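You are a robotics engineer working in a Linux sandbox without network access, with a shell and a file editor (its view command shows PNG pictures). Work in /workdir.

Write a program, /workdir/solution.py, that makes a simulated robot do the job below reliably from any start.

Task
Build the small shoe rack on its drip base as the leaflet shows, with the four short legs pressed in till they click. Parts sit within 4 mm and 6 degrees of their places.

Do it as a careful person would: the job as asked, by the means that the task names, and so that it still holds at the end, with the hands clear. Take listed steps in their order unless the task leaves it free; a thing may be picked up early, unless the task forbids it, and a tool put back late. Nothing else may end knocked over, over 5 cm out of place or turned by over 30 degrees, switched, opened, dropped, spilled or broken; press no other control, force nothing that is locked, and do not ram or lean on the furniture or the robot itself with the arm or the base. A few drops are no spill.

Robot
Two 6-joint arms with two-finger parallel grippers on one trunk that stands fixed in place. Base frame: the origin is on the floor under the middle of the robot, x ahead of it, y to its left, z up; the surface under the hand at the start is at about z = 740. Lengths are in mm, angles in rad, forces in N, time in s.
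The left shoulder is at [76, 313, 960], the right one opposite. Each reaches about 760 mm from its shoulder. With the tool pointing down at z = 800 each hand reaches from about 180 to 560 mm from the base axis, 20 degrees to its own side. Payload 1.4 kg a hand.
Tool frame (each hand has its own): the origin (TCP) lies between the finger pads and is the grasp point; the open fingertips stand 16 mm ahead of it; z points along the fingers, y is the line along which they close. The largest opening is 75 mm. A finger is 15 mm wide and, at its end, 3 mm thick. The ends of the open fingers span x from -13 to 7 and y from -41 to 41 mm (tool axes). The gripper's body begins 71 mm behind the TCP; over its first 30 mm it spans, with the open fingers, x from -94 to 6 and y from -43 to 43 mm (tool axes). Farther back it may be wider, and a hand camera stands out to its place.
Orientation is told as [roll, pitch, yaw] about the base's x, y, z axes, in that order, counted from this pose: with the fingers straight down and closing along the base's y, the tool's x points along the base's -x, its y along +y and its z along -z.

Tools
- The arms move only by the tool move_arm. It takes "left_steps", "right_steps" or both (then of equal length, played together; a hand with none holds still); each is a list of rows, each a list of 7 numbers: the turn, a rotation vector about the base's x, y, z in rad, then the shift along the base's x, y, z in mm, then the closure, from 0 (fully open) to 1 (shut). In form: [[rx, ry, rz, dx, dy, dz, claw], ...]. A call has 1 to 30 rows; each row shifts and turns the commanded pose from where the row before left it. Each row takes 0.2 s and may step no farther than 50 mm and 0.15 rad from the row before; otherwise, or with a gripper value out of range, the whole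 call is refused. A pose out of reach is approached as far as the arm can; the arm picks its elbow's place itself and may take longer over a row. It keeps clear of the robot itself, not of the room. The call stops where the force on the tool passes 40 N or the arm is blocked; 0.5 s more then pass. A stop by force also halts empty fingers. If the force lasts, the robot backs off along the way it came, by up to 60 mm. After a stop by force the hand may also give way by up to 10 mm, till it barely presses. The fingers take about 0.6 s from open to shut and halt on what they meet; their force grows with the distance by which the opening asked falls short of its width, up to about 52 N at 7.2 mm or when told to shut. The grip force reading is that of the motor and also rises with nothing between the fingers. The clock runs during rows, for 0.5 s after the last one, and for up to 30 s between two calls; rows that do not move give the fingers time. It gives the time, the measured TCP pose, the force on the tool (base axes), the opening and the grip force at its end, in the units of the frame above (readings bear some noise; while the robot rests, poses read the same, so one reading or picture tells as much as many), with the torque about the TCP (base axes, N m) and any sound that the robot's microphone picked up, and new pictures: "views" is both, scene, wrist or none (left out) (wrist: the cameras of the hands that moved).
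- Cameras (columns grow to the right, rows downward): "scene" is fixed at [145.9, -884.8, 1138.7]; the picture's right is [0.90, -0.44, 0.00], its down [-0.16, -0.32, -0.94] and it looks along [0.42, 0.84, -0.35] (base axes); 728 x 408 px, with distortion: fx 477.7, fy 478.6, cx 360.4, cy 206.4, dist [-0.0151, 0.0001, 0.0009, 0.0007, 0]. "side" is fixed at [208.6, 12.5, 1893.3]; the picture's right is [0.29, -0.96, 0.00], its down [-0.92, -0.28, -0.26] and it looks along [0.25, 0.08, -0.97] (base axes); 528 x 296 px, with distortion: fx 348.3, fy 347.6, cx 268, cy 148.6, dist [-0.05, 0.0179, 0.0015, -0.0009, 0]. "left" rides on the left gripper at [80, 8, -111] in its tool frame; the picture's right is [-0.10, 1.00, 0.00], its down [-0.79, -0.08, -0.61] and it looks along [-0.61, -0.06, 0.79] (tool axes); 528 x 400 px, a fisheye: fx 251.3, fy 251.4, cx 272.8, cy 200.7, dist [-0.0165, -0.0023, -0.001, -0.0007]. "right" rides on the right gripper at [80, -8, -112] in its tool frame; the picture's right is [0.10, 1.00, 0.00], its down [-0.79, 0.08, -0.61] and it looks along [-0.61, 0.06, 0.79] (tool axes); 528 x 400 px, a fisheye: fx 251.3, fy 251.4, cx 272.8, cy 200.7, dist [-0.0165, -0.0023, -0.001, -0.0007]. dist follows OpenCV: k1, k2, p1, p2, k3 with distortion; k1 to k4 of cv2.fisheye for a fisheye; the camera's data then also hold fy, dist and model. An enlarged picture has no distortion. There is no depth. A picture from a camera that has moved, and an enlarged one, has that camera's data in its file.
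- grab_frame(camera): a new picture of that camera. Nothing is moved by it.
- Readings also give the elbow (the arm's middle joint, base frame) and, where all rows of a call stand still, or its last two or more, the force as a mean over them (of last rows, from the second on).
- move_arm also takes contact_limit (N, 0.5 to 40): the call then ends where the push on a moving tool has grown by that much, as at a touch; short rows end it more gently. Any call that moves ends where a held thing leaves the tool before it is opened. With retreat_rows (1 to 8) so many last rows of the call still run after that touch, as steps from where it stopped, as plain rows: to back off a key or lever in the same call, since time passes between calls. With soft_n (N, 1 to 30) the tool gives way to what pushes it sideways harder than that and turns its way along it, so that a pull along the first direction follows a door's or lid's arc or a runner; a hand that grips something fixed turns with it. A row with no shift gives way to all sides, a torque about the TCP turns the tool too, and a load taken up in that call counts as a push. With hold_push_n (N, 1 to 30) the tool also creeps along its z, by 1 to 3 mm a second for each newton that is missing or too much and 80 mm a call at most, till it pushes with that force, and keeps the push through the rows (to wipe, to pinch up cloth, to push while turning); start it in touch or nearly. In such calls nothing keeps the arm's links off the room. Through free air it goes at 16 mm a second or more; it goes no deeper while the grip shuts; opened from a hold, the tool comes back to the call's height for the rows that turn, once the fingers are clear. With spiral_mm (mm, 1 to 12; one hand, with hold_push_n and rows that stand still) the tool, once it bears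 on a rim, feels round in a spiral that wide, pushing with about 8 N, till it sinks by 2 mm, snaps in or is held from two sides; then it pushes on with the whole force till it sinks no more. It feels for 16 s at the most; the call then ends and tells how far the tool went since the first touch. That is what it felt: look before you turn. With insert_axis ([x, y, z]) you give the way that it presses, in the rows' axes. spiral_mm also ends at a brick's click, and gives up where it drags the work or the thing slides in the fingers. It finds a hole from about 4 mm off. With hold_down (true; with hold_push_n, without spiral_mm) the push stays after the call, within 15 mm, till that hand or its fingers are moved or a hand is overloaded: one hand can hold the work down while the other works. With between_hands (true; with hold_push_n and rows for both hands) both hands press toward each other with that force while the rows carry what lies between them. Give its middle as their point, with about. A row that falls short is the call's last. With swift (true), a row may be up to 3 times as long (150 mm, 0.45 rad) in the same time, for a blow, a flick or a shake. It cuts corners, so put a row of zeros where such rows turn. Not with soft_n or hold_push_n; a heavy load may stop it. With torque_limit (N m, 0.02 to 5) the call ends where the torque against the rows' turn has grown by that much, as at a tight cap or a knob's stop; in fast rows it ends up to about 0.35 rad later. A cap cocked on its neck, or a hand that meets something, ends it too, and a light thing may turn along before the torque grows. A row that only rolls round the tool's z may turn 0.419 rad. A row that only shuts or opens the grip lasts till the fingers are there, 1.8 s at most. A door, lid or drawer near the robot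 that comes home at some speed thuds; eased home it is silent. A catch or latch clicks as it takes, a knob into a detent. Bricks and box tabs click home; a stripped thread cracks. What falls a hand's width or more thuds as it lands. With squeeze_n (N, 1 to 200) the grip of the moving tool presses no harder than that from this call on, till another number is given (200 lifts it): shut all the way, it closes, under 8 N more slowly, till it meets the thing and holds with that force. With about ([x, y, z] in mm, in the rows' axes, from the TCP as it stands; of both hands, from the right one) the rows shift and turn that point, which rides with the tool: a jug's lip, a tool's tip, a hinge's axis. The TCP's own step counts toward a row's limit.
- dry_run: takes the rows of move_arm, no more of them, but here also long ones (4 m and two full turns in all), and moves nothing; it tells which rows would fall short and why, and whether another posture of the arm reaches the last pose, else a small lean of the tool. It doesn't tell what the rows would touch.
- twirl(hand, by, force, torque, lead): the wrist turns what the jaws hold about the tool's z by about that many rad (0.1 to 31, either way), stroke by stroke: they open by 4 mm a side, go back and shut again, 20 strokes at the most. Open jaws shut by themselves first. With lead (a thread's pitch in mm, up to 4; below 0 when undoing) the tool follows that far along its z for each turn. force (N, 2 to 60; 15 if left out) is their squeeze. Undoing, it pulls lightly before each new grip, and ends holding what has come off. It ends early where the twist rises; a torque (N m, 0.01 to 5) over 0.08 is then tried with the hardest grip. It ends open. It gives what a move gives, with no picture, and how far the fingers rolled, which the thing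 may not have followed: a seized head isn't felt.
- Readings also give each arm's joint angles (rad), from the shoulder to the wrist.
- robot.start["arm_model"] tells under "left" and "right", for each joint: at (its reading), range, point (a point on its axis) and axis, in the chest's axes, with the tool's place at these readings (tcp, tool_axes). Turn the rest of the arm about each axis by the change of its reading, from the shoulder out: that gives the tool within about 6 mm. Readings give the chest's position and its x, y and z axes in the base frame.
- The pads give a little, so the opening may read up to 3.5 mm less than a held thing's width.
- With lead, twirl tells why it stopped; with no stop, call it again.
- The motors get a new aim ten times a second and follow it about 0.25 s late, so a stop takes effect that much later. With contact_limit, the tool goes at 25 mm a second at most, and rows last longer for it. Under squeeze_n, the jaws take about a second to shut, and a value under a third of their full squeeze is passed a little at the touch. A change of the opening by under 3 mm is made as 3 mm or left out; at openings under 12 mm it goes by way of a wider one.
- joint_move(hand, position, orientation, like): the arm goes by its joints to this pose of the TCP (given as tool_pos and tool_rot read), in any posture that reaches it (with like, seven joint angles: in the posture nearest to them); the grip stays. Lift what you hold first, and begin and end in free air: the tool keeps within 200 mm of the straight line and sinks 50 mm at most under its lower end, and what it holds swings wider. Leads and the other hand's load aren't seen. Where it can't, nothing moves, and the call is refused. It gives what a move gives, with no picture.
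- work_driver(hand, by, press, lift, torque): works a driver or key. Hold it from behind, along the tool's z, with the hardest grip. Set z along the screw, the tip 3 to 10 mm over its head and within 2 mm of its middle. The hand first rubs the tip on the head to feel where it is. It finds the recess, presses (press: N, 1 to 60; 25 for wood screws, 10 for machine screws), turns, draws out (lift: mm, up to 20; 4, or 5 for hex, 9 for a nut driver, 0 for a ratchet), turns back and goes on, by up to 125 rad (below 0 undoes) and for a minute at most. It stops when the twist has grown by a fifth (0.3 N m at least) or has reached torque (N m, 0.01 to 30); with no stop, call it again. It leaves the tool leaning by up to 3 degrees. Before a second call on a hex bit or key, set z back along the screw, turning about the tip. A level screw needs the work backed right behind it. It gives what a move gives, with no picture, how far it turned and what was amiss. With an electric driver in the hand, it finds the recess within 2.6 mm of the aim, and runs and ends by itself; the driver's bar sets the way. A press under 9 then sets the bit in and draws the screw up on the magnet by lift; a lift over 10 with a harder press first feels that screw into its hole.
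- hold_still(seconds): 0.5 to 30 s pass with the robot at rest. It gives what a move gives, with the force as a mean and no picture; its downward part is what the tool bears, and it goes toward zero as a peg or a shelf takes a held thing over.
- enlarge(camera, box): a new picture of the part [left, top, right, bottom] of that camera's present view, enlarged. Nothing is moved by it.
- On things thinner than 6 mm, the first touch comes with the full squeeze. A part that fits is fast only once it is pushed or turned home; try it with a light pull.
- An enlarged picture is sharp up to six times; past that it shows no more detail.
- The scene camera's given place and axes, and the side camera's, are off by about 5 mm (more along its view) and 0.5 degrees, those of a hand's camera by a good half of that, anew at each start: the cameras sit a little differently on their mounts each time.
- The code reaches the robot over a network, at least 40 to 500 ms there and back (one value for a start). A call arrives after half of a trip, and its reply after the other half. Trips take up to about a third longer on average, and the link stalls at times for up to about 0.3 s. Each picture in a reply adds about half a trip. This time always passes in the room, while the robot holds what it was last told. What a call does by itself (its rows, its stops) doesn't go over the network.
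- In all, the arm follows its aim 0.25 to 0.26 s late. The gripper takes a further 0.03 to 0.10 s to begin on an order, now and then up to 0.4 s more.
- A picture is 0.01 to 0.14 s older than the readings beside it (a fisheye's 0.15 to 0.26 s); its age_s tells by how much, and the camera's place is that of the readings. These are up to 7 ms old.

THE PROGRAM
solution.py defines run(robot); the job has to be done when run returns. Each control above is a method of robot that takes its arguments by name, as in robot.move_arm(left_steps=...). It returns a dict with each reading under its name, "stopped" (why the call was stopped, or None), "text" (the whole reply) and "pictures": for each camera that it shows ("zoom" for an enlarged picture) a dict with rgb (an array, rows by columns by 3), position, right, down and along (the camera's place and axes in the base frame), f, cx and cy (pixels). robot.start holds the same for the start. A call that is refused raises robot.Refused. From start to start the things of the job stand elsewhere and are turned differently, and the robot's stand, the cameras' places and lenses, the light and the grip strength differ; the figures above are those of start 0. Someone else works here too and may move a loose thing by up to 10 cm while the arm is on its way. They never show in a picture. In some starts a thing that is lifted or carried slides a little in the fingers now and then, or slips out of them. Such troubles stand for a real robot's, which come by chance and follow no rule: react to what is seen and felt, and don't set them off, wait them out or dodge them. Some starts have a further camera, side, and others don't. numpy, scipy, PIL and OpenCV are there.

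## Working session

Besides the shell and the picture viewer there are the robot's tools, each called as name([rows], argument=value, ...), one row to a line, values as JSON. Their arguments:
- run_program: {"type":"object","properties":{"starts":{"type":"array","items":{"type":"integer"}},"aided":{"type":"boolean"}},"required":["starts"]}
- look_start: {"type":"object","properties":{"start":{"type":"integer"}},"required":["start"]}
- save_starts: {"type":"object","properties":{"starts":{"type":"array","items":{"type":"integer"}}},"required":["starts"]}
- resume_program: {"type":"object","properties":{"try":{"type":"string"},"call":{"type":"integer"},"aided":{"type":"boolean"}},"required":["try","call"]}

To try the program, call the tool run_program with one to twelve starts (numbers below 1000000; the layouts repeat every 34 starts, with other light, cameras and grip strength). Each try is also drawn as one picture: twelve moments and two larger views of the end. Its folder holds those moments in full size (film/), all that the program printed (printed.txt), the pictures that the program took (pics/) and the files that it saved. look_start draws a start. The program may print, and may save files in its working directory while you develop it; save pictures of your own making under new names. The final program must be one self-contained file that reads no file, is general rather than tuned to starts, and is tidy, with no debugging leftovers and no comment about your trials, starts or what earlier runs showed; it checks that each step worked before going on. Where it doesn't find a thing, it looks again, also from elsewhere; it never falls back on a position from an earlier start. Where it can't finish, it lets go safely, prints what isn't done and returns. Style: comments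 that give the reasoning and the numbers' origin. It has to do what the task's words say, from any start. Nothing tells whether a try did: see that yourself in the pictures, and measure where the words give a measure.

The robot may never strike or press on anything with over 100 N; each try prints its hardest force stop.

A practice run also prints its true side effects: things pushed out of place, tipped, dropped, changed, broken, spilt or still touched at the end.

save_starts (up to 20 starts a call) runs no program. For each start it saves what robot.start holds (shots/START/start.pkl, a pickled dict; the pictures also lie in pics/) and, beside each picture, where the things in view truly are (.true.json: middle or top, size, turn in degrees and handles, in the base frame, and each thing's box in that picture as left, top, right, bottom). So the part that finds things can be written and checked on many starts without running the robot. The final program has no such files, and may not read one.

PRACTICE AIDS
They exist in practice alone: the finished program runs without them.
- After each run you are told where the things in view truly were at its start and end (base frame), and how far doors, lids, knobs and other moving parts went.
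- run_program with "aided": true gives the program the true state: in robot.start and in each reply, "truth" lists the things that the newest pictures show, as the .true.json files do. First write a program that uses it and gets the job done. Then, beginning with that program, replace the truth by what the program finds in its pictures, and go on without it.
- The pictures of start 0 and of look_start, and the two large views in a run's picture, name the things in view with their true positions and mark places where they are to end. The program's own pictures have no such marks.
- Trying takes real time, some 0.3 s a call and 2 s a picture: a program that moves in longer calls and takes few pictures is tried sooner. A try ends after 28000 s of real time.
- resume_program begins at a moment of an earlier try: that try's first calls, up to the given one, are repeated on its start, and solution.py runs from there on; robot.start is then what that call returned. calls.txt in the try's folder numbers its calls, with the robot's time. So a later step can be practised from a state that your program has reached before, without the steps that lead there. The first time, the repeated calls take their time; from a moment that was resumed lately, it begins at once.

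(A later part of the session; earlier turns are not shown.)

```bash
cd /workdir && cat src/d_arm.py src/e_plan.py
```

```text
# ------------------------------------------------------------------------------------------------
# Moving: the readings are off by some mm and degrees, and the joints are soft and have friction.
# ------------------------------------------------------------------------------------------------
class Trouble(Exception):
    """A step didn't go as it was meant to."""


class Calibration:
    """Learns from each look where the tool truly is for given joint readings (a Gaussian process).

    The error is the sum of offsets in the joints, in the room's axes and in the tool's axes, of a
    part that changes smoothly with the posture, and of a small one that holds only near here and now.
    """
    JOINTS = np.array([0.7, 0.7, 0.7, 2, 2, 2]) * DEG
    ROOM, TOOL = spread(4, 4, 4, 2, 2, 2), spread(2, 2, 2, 1, 1, 1)
    SMOOTH, LOCAL = spread(1.5, 1.5, 1.5, 0.4, 0.4, 0.4), spread(0.8, 0.8, 0.8, 0.2, 0.2, 0.2)
    KEEP = 60  # looks

    def __init__(self, side):
        self.side, self.looks = side, []
        self.solve()

    def features(self, frames):
        R = frames[-1][..., :3, :3]
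        tool = np.block([[R, 0 * R], [0 * R, R]])
        room = np.broadcast_to(np.diag(self.ROOM), tool.shape)
        return np.concatenate([jacobian(frames) * self.JOINTS, room, tool * self.TOOL], -1)

    def likeness(self, q, age):
        """Covariance of the smooth and the local part between these postures and the looks'."""
        apart, ages = cdist(q, self.q, "sqeuclidean"), np.arange(len(self.q))[::-1]
        return (np.exp(-apart / 1.0)[..., None] * self.SMOOTH**2
                + np.exp(-apart / 0.1 - abs(np.reshape(age, (-1, 1)) - ages) / 4)[..., None] * self.LOCAL**2)

    def covariance(self, q, age):
        blocks = np.einsum("abi,ij->aibj", self.likeness(q, age), np.eye(6)).reshape(6 * len(q), 6 * len(self.q))
        return blocks + self.features(arm_frames(q, self.side)).reshape(-1, 18) @ self.F.T

    def solve(self):
        n = len(self.looks)
        self.q = np.array([look[0] for look in self.looks]).reshape(n, 6)
        self.F = self.features(arm_frames(self.q, self.side)).reshape(-1, 18)
        K = self.covariance(self.q, np.arange(n)[::-1])
        for k, look in enumerate(self.looks):
            K[6 * k:6 * k + 6, 6 * k:6 * k + 6] += look[2]
        self.inverse = np.linalg.inv(K)
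        self.weights = self.inverse @ np.ravel([look[1] for look in self.looks])

    def add(self, q, true, covariance):
        """A look: the tool's true pose, and its covariance as a twist in the tool's axes."""
        axes = np.kron(np.eye(2), true[:3, :3])
        noise = axes @ covariance @ axes.T + np.diag(spread(0.2, 0.2, 0.2, 0.06, 0.06, 0.06) ** 2)
        self.looks = self.looks[1 - self.KEEP:] + [(q, way(forward(q, self.side), true), noise)]
        self.solve()

    def sway(self):
        """How the looks' errors would change if all things were shifted (x, y) or turned over the table."""
        A = np.zeros((len(self.q), 6, 3))
        A[:, 0, 0] = A[:, 1, 1] = A[:, 5, 2] = 1
        A[:, :3, 2] = np.cross(EZ, forward(self.q, self.side)[:, :3, 3])
        return A.reshape(-1, 3)

    def follow_room(self, change):
        errors = (self.sway() @ change).reshape(-1, 6)
        self.looks = [(q, error + more, noise) for (q, error, noise), more in zip(self.looks, errors)]
        self.solve()

    def error(self, q, frames):
        near = (self.likeness(q.reshape(-1, 6), 0) * self.weights.reshape(-1, 6)).sum(1)
        return self.features(frames) @ (self.F.T @ self.weights) + near.reshape(q.shape)

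    def true(self, q):
        frames = arm_frames(q, self.side)
        return moved(frames[-1], self.error(q, frames))

    def joints(self, T, rounds=4):
        """The readings at which the tool truly has these poses."""
        q = inverse(T, self.side)
        for _ in range(rounds):
            q = inverse(moved(T, -self.error(q, arm_frames(q, self.side))), self.side)
        return q

    def doubt(self, q):
        """Standard deviations of the tool's true pose, as a twist in its own axes."""
        frames = arm_frames(q, self.side)
        F, k = self.features(frames), self.covariance(q[None], 0)
        C = F @ F.T + np.diag(self.SMOOTH**2 + self.LOCAL**2) - k @ self.inverse @ k.T
        axes = np.kron(np.eye(2), frames[-1][:3, :3])
        return np.sqrt(np.diag(axes.T @ C @ axes))


class Arm:
    """One arm with its hand and camera. Poses given to it and taken from it are true ones."""
    # From hysteresis loops and from presses on the table: the part of a command that friction swallows,
    # the gears' slack that the readings don't show (both rad), and the joints' stiffness (N mm per rad).
    FRICTION = np.array([4, 13, 8.5, 7, 7.5, 7]) / 1000
    SLACK = np.array([2.8, 0, 0, 0, 1.8, 1]) / 1000
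    STIFFNESS = np.array([80, 80, 80, 40, 10, 10]) * 1000.0
    # Swings of the command, in units of FRICTION, that die away and leave each joint amid its play.
    SHAKE = np.outer([1.7, 1.7, -1.45, -1.45, 1.2, 1.2, -1, -1, 0.8, 0.8, -0.6, -0.6, 0], [1, 1, -1, 1, 1, 1])

    def __init__(self, robot, side):
        self.robot, self.side, self.calibration = robot, side, Calibration(side)
        self.hand = Body("hand")
        self.eye = Body("eye", None, self.hand, MOUNT[side], spread(1.6, 1.6, 3.5, 0.3, 0.3, 0.3))
        self.grip = Body("grip", None, self.hand)  # how the held part has shifted between the pads
        self.held, self.opening, self.clicked, self.lag = None, 75.0, False, np.zeros(6)
        self.view = View(robot.start["pictures"][side], self.eye)
        self.take_in(robot.start)
        locate([self.view], [self.hand], [self.eye])  # the fingers in the picture tell how the camera sits
        self.eye.put(self.hand, self.eye.rel, np.zeros(6))
        self.command, self.bias, self.play = forward(self.q, side), np.zeros(6), np.zeros(6)

    def take_in(self, reply):
        self.reply, self.q = reply, inverse(read_pose(reply, self.side), self.side) - self.lag
        self.width, self.has_looked = reply[self.side + "_grip_width"], False
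        self.hand.shape = HandShape(self.width)
        self.reckon()

    def reckon(self):
        self.hand.put(None, self.calibration.true(self.q), 1.5 * self.calibration.doubt(self.q))

    @property
    def pose(self):
        return self.hand.rel

    def balls(self, q, opening=None, loaded=True):
        """The hand, what it holds and the arm's links as balls, for a stack of joint angles."""
        tool = hand_balls(self.width if opening is None else opening)
        if loaded and self.held is not None and self.held.kind != "base":
            part = self.held.shape.balls
            tool = np.r_[tool, np.c_[apply(self.grip.rel @ self.held.rel, part[:, :3]), part[:, 3]]]
        frames = arm_frames(q, self.side)
        return np.concatenate([placed(self.calibration.true(q), tool), placed(frames[1], UPPER_ARM_BALLS),
                               placed(frames[2], FOREARM_BALLS)], 1)

    def send(self, angles):
        """Plays these commanded joint angles, one a row; rows that would be too long are split."""
        rows = []
        for T in forward(np.array(angles), self.side):
            step = way(self.command, T)
            n = int(max(norm(step[:3]) / 49, norm(step[3:]) / 0.145)) + 1
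            rows += [[*(step[3:] / n).tolist(), *(step[:3] / n).tolist(), 1 - self.opening / 75.5]] * n
            self.command = T
        while rows:
            rows, now = rows[30:], rows[:30]
            self.take_in(self.robot.move_arm(**{self.side + "_steps": now}))
            self.clicked |= "snap" in self.reply["text"]
            if self.reply["stopped"]:
                self.command, self.bias, self.play = forward(self.q, self.side), np.zeros(6), np.zeros(6)
                raise Trouble(f"the {self.side} arm was stopped: {self.reply['stopped']}")

    def lead(self, q, force):
        """The command's lead over q that makes the tool push with this force."""
        return jacobian(arm_frames(q, self.side))[:3].T @ np.array(force, float) / self.STIFFNESS

    def follow(self, path, force=(0, 0, 0), learn=0.6, rest=1):
        """Goes through these joint angles. Each joint's command leads by its friction, in the way that
        it moves; what is still missing at the end goes into the bias, by the share `learn`."""
        angles, before = [], self.q
        for q in path:
            self.play = np.clip(self.play + (q - before) / 0.0015, -1, 1)
            angles.append(q + self.bias + self.play * (self.FRICTION + self.SLACK) + self.lead(q, force))
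            before = q
        self.lag = self.play * self.SLACK
        self.send(angles + angles[-1:] * rest)
        if learn and norm(way(forward(path[-1], self.side), forward(self.q, self.side))[:3]) > 25:
            self.relax()
            raise Trouble(f"the {self.side} arm fell short")
        self.bias += learn * abs(self.play) * np.clip(path[-1] - self.q, -0.03, 0.03)

    def line(self, T, step=8.0, **how):
        """Moves the tool straight to T, by `step` mm a row."""
        v = way(self.pose, T)
        n = int(max(norm(v[:3]), 200 * norm(v[3:])) / step) + 1
        shares = np.arange(1, n + 1)[:, None] / n
        self.follow(self.calibration.joints(moved(np.tile(self.pose, (n, 1, 1)), shares * v)), **how)

    def shake(self, T, force=(0, 0, 0), learn=1.0, size=1.0):
        q = self.calibration.joints(T)
        self.play, self.lag = np.zeros(6), np.zeros(6)
        self.send(q + self.bias + self.lead(q, force) + size * self.SHAKE * (self.FRICTION + self.SLACK))
        self.bias += learn * np.clip(q - self.q, -0.03, 0.03)

    def miss(self, T, points):
        """How far (level, upright) these points of the tool's axes are from where T would have them."""
        off = apply(T, points) - apply(self.pose, points)
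        return norm(off[:, :2]).max(), abs(off[:, 2]).max()

    def settle(self, T, points=((0, 0, 0),), within=0.8, tries=3):
        """Comes to rest at T in free air."""
        for _ in range(tries):
            level, upright = self.miss(T, points)
            if level < within and upright < 3 * within:
                break
            self.shake(T)

    def set_opening(self, opening):
        self.opening = opening
        self.send([inverse(self.command, self.side)] * 4)

    def relax(self):
        """Takes away the push by commanding the place where the arm is."""
        self.play = np.zeros(6)
        start = inverse(self.command, self.side)
        self.send(np.linspace(start, self.q + self.bias, 4)[1:])


def placed(poses, balls):
    """Balls given in a thing's axes, in the robot's axes for each of a stack of its poses."""
    middles = balls[:, :3] @ poses[:, :3, :3].transpose(0, 2, 1) + poses[:, None, :3, 3]
    return np.concatenate([middles, np.broadcast_to(balls[:, 3:], middles.shape[:2] + (1,))], 2)

# ------------------------------------------------------------------------------------------------
# Planning: which hand takes which part by which grip, and by which way it gets there.
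# ------------------------------------------------------------------------------------------------
FAR = 30.0      # mm: gaps wider than this aren't told apart
MARGIN = 7.0    # mm between each open finger and the part


def clearance(balls, bodies, others=()):
    """For each set of balls in a stack, the least gap to the table, the bodies and other balls."""
    points, radii = balls[..., :3], balls[..., 3]
    gaps = np.minimum(points[..., 2] - TABLE - radii, FAR)
    low, high = (points - radii[..., None]).min(1), (points + radii[..., None]).max(1)
    for body in bodies:
        T, shape = body.pose, body.shape
        middle, half = apply(T, (shape.low + shape.high) / 2), abs(T[:3, :3]) @ (shape.high - shape.low) / 2
        rows = np.flatnonzero(((low < middle + half + FAR) & (high > middle - half - FAR)).all(1))
        local = apply(inv(T), points[rows])
        i, j = np.nonzero(norm(np.maximum(np.maximum(shape.low - local, local - shape.high), 0)) - radii[rows] < FAR)
        for k in range(0, len(i), 20000):
            a, b = i[k:k + 20000], j[k:k + 20000]
            gaps[rows[a], b] = np.minimum(gaps[rows[a], b], shape.distance(local[a, b]) - radii[rows[a], b])
    if len(others):
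        reach = others[:, 3:] + FAR
        for k in np.flatnonzero(((low < (others[:, :3] + reach).max(0)) & (high > (others[:, :3] - reach).min(0))).all(1)):
            gaps[k] = np.minimum(gaps[k], (cdist(points[k], others[:, :3]) - others[:, 3]).min(1) - radii[k])
    return gaps.min(1)


def stand_gap(q):
    """The hand's gap to the room that the robot keeps it out of: its stand and the arm's foot.

    The sizes are those at which dry_run reports the robot's body; they hold to about 8 mm.
    """
    hand = np.array([[87, 0, -120, 10], [-3, -12, 8, 9], [-3, 12, 8, 9], [-44, 0, -166, 25]]
                    + [[x, y, -76, 21] for x in (-78, -10) for y in (-30, 30)], float)
    x, y, z, radius = np.moveaxis(placed(forward(q, "left"), hand), 2, 0)
    foot = arm_foot("left")
    blocks = np.array([[x - 175, z - 861], [np.hypot(x - foot[0], y - foot[1]) - 65, z - 1040]])
    gaps = np.hypot(*np.maximum(blocks, 0).swapaxes(0, 1)) + np.minimum(blocks.max(1), 0)
    return (gaps.min(0) - radius).min(1)


def posture_cost(q):
    """Grows as joints near their ends and the hand nears the stand: no room is left there to correct."""
    room = np.minimum(q - JOINT_LOW, JOINT_HIGH - q)
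    good, cost = room.min(-1) > 0.04, np.full(q.shape[:-1], np.inf)
    q, room = q[good], room[good]
    cost[good] = (((0.12 / (room + 0.05)) ** 2).sum(1) + 0.3 * q[:, 4] ** 2 + 0.05 * q[:, 5] ** 2
                  + gap_cost(stand_gap(q) / 2.5))
    return cost


def gap_cost(gap):
    """A gap of 3 mm is about what the hand may be off by after a look."""
    return np.where(gap > 3, (4 / np.maximum(gap - 1, 1)) ** 2, np.inf)


def make_grips(kind):
    """The tool's poses in a part's axes, and how little each is liked.

    The fingers close across the part and lean along it. A lean of 20 to 40 degrees lays the longest
    line of the part on the pads, and lets the camera see the part's end.
    """
    grips = []
    for lean in range(-60, 81, 10):
        liking = ((lean - 30) / 45) ** 2
        if kind in ("leg", "post"):
            length, depths = (LEG, (9, 18)) if kind == "leg" else (POST, (20, 36))
            grips += [(pose(aim(0, lean * DEG), [0, 0, length - s]), liking + 0.5 * (s < 12)) for s in depths]
        elif kind == "rod" and -20 <= lean <= 60:
            grips += [(pose(aim(90 * DEG, lean * DEG), [0, y, 0]) @ shift(0, 0, -3), liking + (y / 40) ** 2)
                      for y in (-45, -20, 0)]
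        elif kind == "bar" and -30 <= lean <= 60:
            grips += [(pose(aim(k * 90 * DEG, lean * DEG), [0, k * y, 27]), liking + (y / 40) ** 2)
                      for y in (-40, -20, 0, 20) for k in (-1, 1)]
        elif kind == "handle" and -20 <= lean <= 60:
            grips += [(pose(rot_y(side * DEG) @ aim(90 * DEG, lean * DEG), [0, y, HOOP_TOP]),
                       liking + (y / 45) ** 2 + (side / 60) ** 2) for y in (-35, 0, 35) for side in range(-60, 61, 15)]
        elif kind == "base" and 0 <= lean <= 60:  # a boss, by the fingertips, which stay above the rim
            grips += [(pose(aim(yaw * DEG, lean * DEG), [SOCKET_X, y, 26]) @ shift(0, 0, -9), liking)
                      for y in (-SOCKET_Y, SOCKET_Y) for yaw in range(0, 360, 20)]
    return np.array([g for g, _ in grips]), np.array([liking for _, liking in grips])


def make_twins(kind):
    """The changes of a part's axes that leave it looking the same."""
    spins = np.arange(24) * 15 * DEG
    if kind in ("leg", "post"):
        flip = pose(rot_x(np.pi), [0, 0, LEG if kind == "leg" else POST])
        return np.array([end @ pose(rot_z(a)) for end in (np.eye(4), flip) for a in spins])
    if kind == "rod":
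        return np.array([pose(rot_z(end) @ rot_y(a)) for end in (0, np.pi) for a in spins])
    return np.array([pose(rot_z(end)) for end in ((0,) if kind == "bar" else (0, np.pi))])


GRIPS = {kind: make_grips(kind) for kind in WIDTH}
TWINS = {kind: make_twins(kind) for kind in WIDTH}
LIFT = {"base": 0, "bar": 36, "leg": 34, "post": 34, "rod": 26, "handle": 34}  # out of a socket, and 12 mm more


def reach_table(arm, kind, place, grips, bodies=None):
    """For each grip, the cost of holding a part at `place` and of lifting it from there, and the twin of
    `place` that gives it. Without bodies, only the joints count."""
    tools = (place @ TWINS[kind])[:, None] @ grips
    cost = np.full(tools.shape[:2], np.inf)
    q = inverse(tools, arm.side)
    near = (tools[..., 2, 2] < 0.3) & (np.minimum(q - JOINT_LOW, JOINT_HIGH - q)[..., [0, 1, 3, 4, 5]].min(-1) > -0.25)
    if near.any():
        cost[near] = sum(posture_cost(arm.calibration.joints(raised(tools[near], z), 2)) for z in (0, LIFT[kind])) / 2
    good = np.isfinite(cost)
    if bodies is not None and good.any():
        balls = placed(tools[good], hand_balls(WIDTH[kind] + 2 * MARGIN))
        cost[good] += gap_cost(np.minimum(clearance(balls, bodies), clearance(balls + [0, 0, 20, 0], bodies)))
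    return cost.min(0), place @ TWINS[kind][cost.argmin(0)]


def crowding(kind):
    """For each grip, a cost for taking up the half of the part that the other hand needs in a handover."""
    balls = placed(GRIPS[kind][0], hand_balls(WIDTH[kind]))
    along = balls[..., 1] if kind in ("handle", "rod", "bar") else SHAPES[kind].high[2] / 2 - balls[..., 2]
    return np.maximum((along + balls[..., 3]).max(1) + 6, 0) / 10


def meeting_poses(side):
    """Tool poses in the free room before the chest, where both hands reach with ease."""
    return np.array([pose(aim(-SIDE[side] * yaw * DEG, tilt * DEG) @ rot_z(roll * DEG), [x, y, z])
                     for x, y, z in ((330, 0, 960), (420, 0, 960), (330, 0, 1060), (420, 0, 1060))
                     for yaw in range(0, 91, 15) for tilt in range(15, 106, 15) for roll in range(-105, 106, 15)])


def plan_handover(giver, taker, kind, grip, wanted, bodies):
    """The giver holds a part by `grip`; `wanted` is what each grip would cost the taker afterward.
    Returns the cost, the giver's pose, and the part's twin and the grip for the taker."""
    grips, opening = GRIPS[kind][0], WIDTH[kind] + 2 * MARGIN
    choice = [k for k in np.argsort(wanted + crowding(kind))[:24] if np.isfinite(wanted[k])]
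    pairs = np.array(list(itertools.product(range(len(TWINS[kind])), choice)), int).reshape(-1, 2)
    relative = inv(grip) @ TWINS[kind][pairs[:, 0]] @ grips[pairs[:, 1]]
    balls = np.r_[hand_balls(WIDTH[kind]), hand_balls(opening)[:52]]
    cost = wanted[pairs[:, 1]]
    for width in (WIDTH[kind], opening):  # lifted by 2 m, the table doesn't count
        gap = clearance(placed(raised(relative, 2000), hand_balls(width)), [], balls + [0, 0, 2000, 0])
        cost = cost + gap_cost(gap - 3) / 2
    best = [k for k in np.argsort(cost)[:150] if np.isfinite(cost[k])]
    meetings = meeting_poses(giver.side)
    own = posture_cost(giver.calibration.joints(meetings, 2))
    meetings, own = meetings[own < 1.5], own[own < 1.5]
    total = own[:, None] + cost[best] + posture_cost(inverse(meetings[:, None] @ relative[best], taker.side))
    results = []
    for i, j in zip(*np.unravel_index(np.argsort(total, None)[:60], total.shape)):
        tools = meetings[i] @ relative[best[j]] @ np.array([np.eye(4), shift(0, 0, -45)])
        mine, theirs = giver.calibration.joints(meetings[i:i + 1]), taker.calibration.joints(tools)
        fixed, moving = giver.balls(mine, opening), taker.balls(theirs, opening)
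        room = min(clearance(fixed, bodies).min(), clearance(moving, bodies).min(),
                   clearance(moving[:, -2 - LINKS:], [], fixed[0]).min(), clearance(fixed[:, -2 - LINKS:], [], moving[0]).min())
        if room > 20:
            twin, k = pairs[best[j]]
            results.append((own[i] + cost[best[j]] + posture_cost(theirs).mean(), meetings[i], TWINS[kind][twin], grips[k]))
            if len(results) > 5:
                break
    return min(results, key=lambda r: r[0], default=(np.inf,))


def plan_route(arm, goal, bodies, other):
    """Corners (joint angles) of a free way from where the arm is to `goal`: the shortest through some
    poses above and behind both ends, checked leg by leg."""
    start, rng = arm.q, np.random.default_rng(0)
    ends = arm.calibration.true(np.array([start, goal]))
    poses = [moved(T, np.r_[up * EZ - back * unit((T[:3, 3] - arm_foot(arm.side)) * [1, 1, 0]), 0, 0, 0])
             for T in ends for up, back in ((25, 0), (60, 0), (110, 0), (25, 40), (70, 70), (150, 50), (200, 120))]
    poses += [T @ shift(0, 0, -back) for T in ends for back in (40, 100)]
    nodes = arm.calibration.joints(np.array(poses))
    share = rng.random((40, 1))
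    between = start + share * (goal - start) + rng.normal([0, -0.3, -0.1, 0, 0, 0], [0.2, 0.25, 0.3, 0.4, 0.2, 0.3], (40, 6))
    nodes = np.r_[[start, goal], np.clip(np.r_[nodes, between], JOINT_LOW + 0.03, JOINT_HIGH - 0.03)]
    fixed = other.balls(other.q[None])[0]

    def gaps(q):
        balls = arm.balls(q)
        load = balls[:, len(hand_balls(0)):-LINKS]  # the robot's body doesn't reach past x = 150
        return np.minimum(np.minimum(clearance(balls, bodies, fixed), stand_gap(q) - 6),
                          (load[..., 0] - load[..., 3]).min(1, initial=np.inf) - 150)

    levers = np.array([500, 500, 400, 250, 200, 130])  # mm that the hand moves for one rad of each joint
    tight = gaps(nodes[:2])
    for wanted in (20, 11, 4):
        lengths, checked = cdist(nodes * levers, nodes * levers) + 40, set()
        for _ in range(150):
            before = dijkstra(lengths, indices=0, return_predecessors=True)[1]
            if before[1] < 0:
                break
            route = [1]
            while route[0]:
                route.insert(0, before[route[0]])
            for a, b in zip(route, route[1:]):
                if (a, b) not in checked:
                    q = np.linspace(nodes[a], nodes[b], 2 + int(lengths[a, b] / 14))
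                    needed = np.minimum((tight - 1.5 + wanted / 130 * cdist(q * levers, nodes[:2] * levers)).min(1), wanted)
                    if (gaps(q) < needed).any():
                        lengths[a, b] = lengths[b, a] = 0
                        break
                    checked.add((a, b))
            else:
                return nodes[route]
    raise Trouble(f"no free way for the {arm.side} arm")


def eased(arm, corners):
    """Rows along the corners that start and end each leg gently, so that no corner is cut."""
    path = []
    for a, b in zip(corners, corners[1:]):
        balls = arm.balls(np.linspace(a, b, 6))[..., :3]
        length, done = max(norm(np.diff(balls, axis=0)).max(1).sum(), 1e-3), 0.0
        while done < length:
            done += min(7 + 0.7 * done, 5 + 0.45 * (length - done), 45)
            path.append(a + (b - a) * min(done / length, 1))
    return path
```

```bash
cd /workdir && cat src/f_scene.py
```

```text
# ------------------------------------------------------------------------------------------------
# The table: what stands on it, where to look at it from, and how to get about over it.
# ------------------------------------------------------------------------------------------------
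STANDING = spread(0.7, 0.7, 0, 0, 0, 0.2)  # a thing on the table, from one look to the next
NEW = spread(5, 5, 0, 0, 0, 2.5)           # a thing that was found by its colour
WHOLE_TABLE = np.array([[170, -660], [850, 660]])  # what the hands can reach of it, and a little more
FITS, GONE = 0.62, 0.45  # share of a thing's edges that is found: about 0.8 in the right place, 0.3 elsewhere


def kit():
    """The things that are sought beside the base, each with what stands in it, all about the origin."""
    def make(kind, parent=None, rel=None, sigma=None):
        return Body(kind, SHAPES[kind], parent, on_table(0, 0, 0) if rel is None else rel, sigma)

    holder, rest = make("holder"), make("rest")
    parts = [make(kind, holder, shift(HOLDER_ROWS[kind], y, HOLDER_FLOOR), spread(0.3, 0.3, 0, 1, 1, 0))
             for kind in ("leg", "post") for y in np.linspace(-SOCKET_Y, SOCKET_Y, 4)]
    parts += [make("handle", holder, shift(x, 0, HOLDER_FLOOR), spread(0.5, 0.5, 0, 0, 1, 0.3)) for x in HOLDER_ROWS["handle"]]
    rods = [make("rod", rest, shift((k - 2.5) * ROD_PITCH, 0, 23), spread(0.5, 1.5, 0, 0, 0, 0.1)) for k in range(6)]
    return [[holder] + parts, [rest] + rods] + [[make("bar")] for _ in range(4)]


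def lookouts(side):
    """Joint angles, well inside their ranges, at which the camera faces the table."""
    q = np.random.default_rng(0).uniform([-1.4, -0.9, 0.8, -0.6, -0.9, -1.7], [0.6, 1.0, 2.7, 1.38, 0.9, 1.7], (40000, 6))
    q[:, 0] *= SIDE[side]
    eyes = np.concatenate([forward(part, side) @ MOUNT[side] for part in np.split(q, 10)])
    clear = eyes[:, :3, :3] @ unit([0, -0.4, 1])  # the middle of the picture's part above the fingers
    x, y, z = eyes[:, :3, 3].T
    q = q[(clear[:, 2] < -0.25) & (x > 150) & (y * SIDE[side] > -120) & (z > TABLE + 130)]
    return q[stand_gap(q) > 30]


def parked(arm):
    """Joint angles with the hand high up and off to its own side."""
    k = SIDE[arm.side]
    return inverse(pose(aim(k * 10 * DEG, 30 * DEG), [350, k * 430, 1060]), arm.side)


class Table:
    def __init__(self, robot):
        self.robot, self.things, self.base, self.hints = robot, [], None, []
        self.arms = [Arm(robot, side) for side in SIDE]
        self.lookouts = {arm: lookouts(arm.side) for arm in self.arms}

    def other(self, arm):
        return self.arms[arm is self.arms[0]]

    def obstacles(self, *but):
        return [b for b in self.things if b not in but and b.chain()[-1].kind != "hand"]

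    def roots(self):
        """The things that stand on the table by themselves, and whose edges are fitted."""
        return [b for b in self.things if b.parent is None and b.sigma.any()]

    def family(self, body):
        return [b for b in self.things if body in b.chain()]

    # -- getting about ---------------------------------------------------------------------------
    def go(self, arm, T, opening=None):
        if opening is not None and opening != arm.opening:
            arm.set_opening(opening)
        goal, other = arm.calibration.joints(T), self.other(arm)
        try:
            corners = plan_route(arm, goal, self.obstacles(), other)
        except Trouble:
            if other.held:
                raise
            other.follow(eased(other, plan_route(other, parked(other), self.obstacles(), arm)), rest=2)
            corners = plan_route(arm, goal, self.obstacles(), other)
        arm.follow(eased(arm, corners), rest=2)

    def park(self, arm):
        if norm(arm.q - parked(arm)) > 0.15:
            self.go(arm, arm.calibration.true(parked(arm)))

    # -- looking ---------------------------------------------------------------------------------
    def screens(self, arm, *own):
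        """Gives what may hide things from this arm's camera: all things, and the other arm as it is now."""
        other = self.other(arm)
        arms = [Body("arm", Balls(other.balls(other.q[None], loaded=False)[0])), *own]
        return lambda: arms + outlined(self.things)

    def picture(self, arm, points=None):
        """A new picture of this arm's camera; with points, an enlarged one of the room around them."""
        if points is None:
            picture = self.robot.grab_frame(camera=arm.side)["pictures"][arm.side]
        else:  # the 528 px span 170 mm or more: on a finer scale the shapes' own errors would show
            c = apply(inv(arm.eye.pose), points)
            pixels = arm.view.pixels(c)
            half = max(np.ptp(pixels, axis=0).max() / 2 + 12, np.clip(arm.view.focal[0] * 85 / norm(c).mean(), 44, 70))
            middle = np.clip((pixels.min(0) + pixels.max(0)) / 2, half, arm.view.size - half)
            box = np.r_[middle - half, middle + half].astype(int).tolist()
            picture = self.robot.enlarge(camera=arm.side, box=box)["pictures"]["zoom"]
        return View(picture, arm.eye, self.screens(arm, arm.hand))

    def look(self, arms, focus=(), close=None):
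        """Fits the hands, what they hold and the things in `focus` to new pictures. `close` gives sets of
        points of which enlarged pictures are taken as well. Returns, for each thing of which enough shows,
        the share of its edges that lie where they should."""
        fresh, views = [arm for arm in arms if not arm.has_looked or close is None], []
        for arm in fresh:
            arm.view = self.picture(arm)
            views.append(arm.view)
            self.orient(arm)
        loose = [b for b in focus if b in self.obstacles()] + [arm.grip for arm in self.arms if arm.held]
        for body in loose:
            locate(views, outlined(self.family(body)), [body], tries=2)
        for points in close() if close else ():
            for arm in arms:
                if arm.view.sees(points, self.things).all() and (len(arms) == 1 or not arm.held):
                    views.append(self.picture(arm, points))
        if len(views) > 1:
            for arm in arms:
                locate(views, outlined(self.things), [arm.hand], tries=0, rounds=1)
            for body in loose:
                locate(views, outlined(self.family(body)), [body], tries=0, rounds=1)
        return self.fit(arms, fresh, views, loose)

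    def orient(self, arm):
        """Fits the hand to its picture. A thing that isn't where it was is sought in the same picture."""
        world = outlined(self.obstacles())
        locate([arm.view], world, [arm.hand], blur=6 if arm.hand.sigma[3:].max() > 2 * DEG else 3)
        score = agreement(samples([arm.view], world))
        for root in self.roots():
            hit, total = sum((score.get(b, 0) for b in self.family(root)), np.zeros(2))
            if total > 25 and hit < GONE * total and self.find([arm.view], self.family(root), around(root), 1):
                arm.hand.rel = arm.hand.home
                locate([arm.view], world, [arm.hand, root])

    def fit(self, arms, fresh, views, loose):
        """The last fit of a look, of everything at once. The arms with a fresh picture learn from it."""
        things = outlined(self.things)
        free = [arm.hand for arm in arms] + list(dict.fromkeys(loose + self.roots()))
        covariance = 4 * np.linalg.inv(locate(views, things, free, tries=0))  # neighbouring samples err alike
        for k, arm in enumerate(arms):
            hit, total = sum(agreement(samples([arm.view], outlined(self.obstacles()))).values(), np.zeros(2))
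            self.note_find(arm.hand, 'fit', hit, total, 0)
            if arm in fresh and hit > GONE * total:
                own = covariance[6 * k:6 * k + 6, 6 * k:6 * k + 6]
                arm.calibration.add(arm.q, arm.pose, own * np.outer(arm.hand.sigma, arm.hand.sigma))
            arm.has_looked = True
        score = agreement(samples(views, things))
        for body in self.roots():
            hit, total = sum((score.get(b, 0) for b in self.family(body)), np.zeros(2))
            sure = hit > FITS * total > 50
            body.put(None, body.rel, np.maximum(body.sigma * (0.6 if sure else 1), STANDING))
        for arm in self.arms:
            arm.grip.home = arm.grip.rel
        return {body: hit / total for body, (hit, total) in score.items() if total > 6}

    def lookout(self, arm, points, worth, room=30):
        """The tool pose from which the points are best seen, `room` clear of all else; None if there is none.
        worth(eyes) gives, for each place of the camera, the worth of seeing each point."""
        q, other = self.lookouts[arm], self.other(arm)
        eyes = arm.calibration.true(q) @ arm.eye.rel
        value = worth(eyes[:, :3, 3]) * np.exp(-0.04 * norm(q - arm.q))[:, None]
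        for part in np.array_split(np.arange(len(q)), 8):
            value[part] *= in_sight((points - eyes[part, None, :3, 3]) @ eyes[part, :3, :3])
        best = np.argsort(-value.sum(1))[:1200]
        balls = arm.balls(q[best], 0) + [0, 0, 0, room]
        best = best[clearance(balls, self.obstacles(), other.balls(other.q[None])[0]) > 10][:80]
        screens = self.screens(arm)()
        totals = [value[k] @ ~hidden(eyes[k, :3, 3], points, screens) for k in best]
        return arm.calibration.true(q[best[np.argmax(totals)]]) if max(totals, default=0) > 0 else None

    # -- finding ---------------------------------------------------------------------------------
    def find(self, views, family, region, witnesses):
        """Seeks a thing, with what stands in it, by its colour. It counts as found where its edges fit in so
        many of the views; the likeliest place short of that is kept as a hint."""
        root, results, hints = family[0], [], []
        before, self.things = (self.things, root.rel, root.sigma), list(dict.fromkeys(self.things + family))
        shown, attitude = [b for b in family if len(b.shape.edges)], on_table(0, 0, 0)
        root.rel = attitude
        for score, T in scan(views, family, region, 4):
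            fits, against = [], 0
            for view in views:
                root.put(None, T @ attitude, NEW)
                points = np.concatenate([apply(b.pose, b.shape.balls[::3, :3]) for b in family if b.kind in STUFF])
                if view.sees(points, family).mean() > 0.6 and overlook(view.eye.pose[None, :3, 3], points).mean() > 0.2:
                    locate([view], shown, [root], tries=2)
                    found = agreement(samples([view], shown)).values()
                    hit, total = sum(found, np.zeros(2))
                    self.note_find(root, score, hit, total, min((h / t for h, t in found if t > 10), default=0))
                    if hit > FITS * total > 15 and all(h > GONE * t for h, t in found if t > 10):
                        fits.append((hit - 0.5 * total, root.rel))
                    else:
                        against += 1
            if len(fits) >= max(witnesses, against + 1) and score > 0.55:
                results.append((score, max(fits, key=lambda f: f[0])[1]))
            elif len(fits) >= against:
                hints.append((score, points))
        if results:
            root.put(None, max(results, key=lambda r: r[0])[1], NEW)
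        else:
            self.things, self.hints = before[0], self.hints + hints[:1]
            root.put(None, *before[1:])
        return bool(results)

    def note_find(self, *a):
        pass

    def face_bar(self, bar, views):
        """Tells to which side a bar's pockets open, by fitting it both ways round."""
        start, results = bar.rel, []
        for yaw in (0, np.pi):
            bar.put(None, start @ pose(rot_z(yaw)), NEW / 2)
            locate(views, [bar], [bar], tries=2)
            hit, total = sum(agreement(samples(views, [bar])).values(), np.zeros(2))
            results.append((hit - 0.5 * total, bar.rel))
        self.note_find(bar, 'face', results[0][0], results[1][0], 0)
        bar.put(None, max(results, key=lambda r: r[0])[1], NEW / 2)

    def recentre(self):
        """The first picture sets the things' axes no better than that hand's readings. This moves all things
        together, over the table, to where the looks of both arms agree best with their readings."""
        both = [(arm.calibration, arm.calibration.sway()) for arm in self.arms]
        change = -np.linalg.solve(sum(A.T @ c.inverse @ A for c, A in both), sum(A.T @ c.weights for c, A in both))
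        for body in self.obstacles():
            if body.parent is None:
                body.put(None, pose(rot_z(change[2]), [*change[:2], 0]) @ body.rel, body.sigma)
        for arm in self.arms:
            arm.calibration.follow_room(change)
            arm.reckon()

    def anchor(self, arm):
        """An arm's first look may be 6 degrees off. It is fitted to the base, which can't be mistaken."""
        base = Body("base", SHAPES["base"], None, on_table(0, 0, 0))
        for score, T in scan([arm.view], [base], WHOLE_TABLE, 1):
            base.put(None, T @ base.rel, 8 * NEW)
            refine(samples([arm.view], [base]), [base, arm.hand], 18, (9, 7, 5, 4, 3, 2))
            locate([arm.view], [base], [base, arm.hand], tries=0)
            hit, total = sum(agreement(samples([arm.view], [base])).values(), np.zeros(2))
            self.note_find(base, score, hit, total, 0)
            if hit > FITS * total > 70:
                if self.base is None:
                    self.base = base
                    self.things.append(base)
                    base.put(None, base.rel, STANDING)
                twin = max(base.pose @ TWINS["base"], key=lambda T: T[:3, 0] @ self.base.pose[:3, 0])
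                arm.hand.rel = self.base.pose @ inv(twin) @ arm.pose
                return True
        arm.reckon()
        return False

    def scout(self, arm):
        """Takes a picture and fits the hand to it. Returns it with a camera that stays where it was."""
        arm.view = self.picture(arm)
        if not arm.calibration.looks:
            known, self.things = self.things, []
            found = self.anchor(arm)
            self.things = known + self.things
            if not found:
                return None
        else:
            self.orient(arm)
        self.fit([arm], [arm], [arm.view], [])
        hand = Body("hand", arm.hand.shape, None, arm.pose)
        return View(arm.view.lens, Body("eye", None, hand, arm.eye.rel), self.screens(arm, hand))

    def seek(self, wanted, middle, width):
        """Looks from place after place, with each arm in turn, till all wanted things are found. A look is
        aimed at a hint of the last one, else at the spots seen the least; the base should show in it too."""
        spots = np.mgrid[200:800:50, -600:601:50, TABLE + 20:TABLE + 21].reshape(3, -1).T
        need, views, self.hints = np.exp(-0.5 * (norm(spots[:, :2] - middle) / width) ** 2) + 0.01, [], []
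        for arm in self.arms * 9:
            points, weights = spots, need / need.sum()
            hints = [hint for hint in self.hints if hint[1][0, 1] * SIDE[arm.side] > -250]
            if hints:
                points = max(hints, key=lambda hint: hint[0])[1]
                weights = np.full(len(points), 1 / len(points))
            if self.base:
                corners = apply(self.base.pose, np.mgrid[-180:181:180, -95:96:95, 20:21].reshape(3, -1).T)
                points, weights = np.r_[points, corners], np.r_[weights, np.full(9, 0.02 if arm.calibration.looks else 1)]
            past = np.array([view.eye.pose[:3, 3] for view in views] + [[0, 0, 0]])
            T = self.lookout(arm, points, lambda eyes: weights * overlook(eyes, points)
                             * np.minimum(cdist(eyes, past).min(1, keepdims=True) / 80, 1))
            if T is not None:
                self.go(arm, T, opening=0)
                view = self.scout(arm)
                need *= 1 - 0.8 * arm.view.sees(spots, self.things) * overlook(arm.eye.pose[None, :3, 3], spots)[0]
                views += [view] * (view is not None)
            if len(views) > 1:
                self.hints, missed = [], set()
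                for family in list(wanted):
                    if family[0].kind not in missed and self.find(views[-8:], family, WHOLE_TABLE, 2):
                        wanted.remove(family)
                    else:
                        missed.add(family[0].kind)
            if not wanted:
                return
        raise Trouble(f"the {wanted[0][0].kind if self.base else 'base'} can't be found")

    def survey(self):
        """Finds all things. Till then the hands keep over the posts' height, and off the leaflet's side."""
        unknown = Body("unknown", block_shape(([150, -900, 0], [1200, 900, 140]), ([560, -900, 0], [1200, 900, 270])),
                       None, on_table(0, 0, 0))
        wanted = kit()
        holder, self.things = wanted[0][0], [unknown]
        self.seek(wanted, [500, 0], 260)
        self.things = self.things[1:] + [Body("leaflet", SHAPES["leaflet"], None, holder.pose)]
        self.recentre()


def outlined(bodies):
    return [b for b in bodies if len(b.shape.edges)]


def around(body):
    """Where a thing may be that someone has moved by up to 10 cm."""
    return body.pose[:2, 3] + [[-125], [125]]


def in_sight(c):
    """Which points, in the camera's axes, show well: off the picture's border and the shut fingers."""
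    across, down = np.moveaxis(unit(c[..., :2]) * np.arctan2(norm(c[..., :2]), c[..., 2])[..., None], -1, 0)
    return (np.hypot(across, down) < 0.92) & (abs(down) < 0.72) & (down < 0.9 * np.maximum(abs(across) - 0.15, 0) - 0.2)


def overlook(eyes, spots):
    """How well (0 to 1) each spot on the table is seen from each place: from near, and from above."""
    distance = cdist(eyes, spots)
    steep = (eyes[:, 2:] - spots[:, 2]) / distance
    return np.clip((750 - distance) / 300, 0, 1) * np.clip((steep - 0.35) / 0.35, 0, 1)
```

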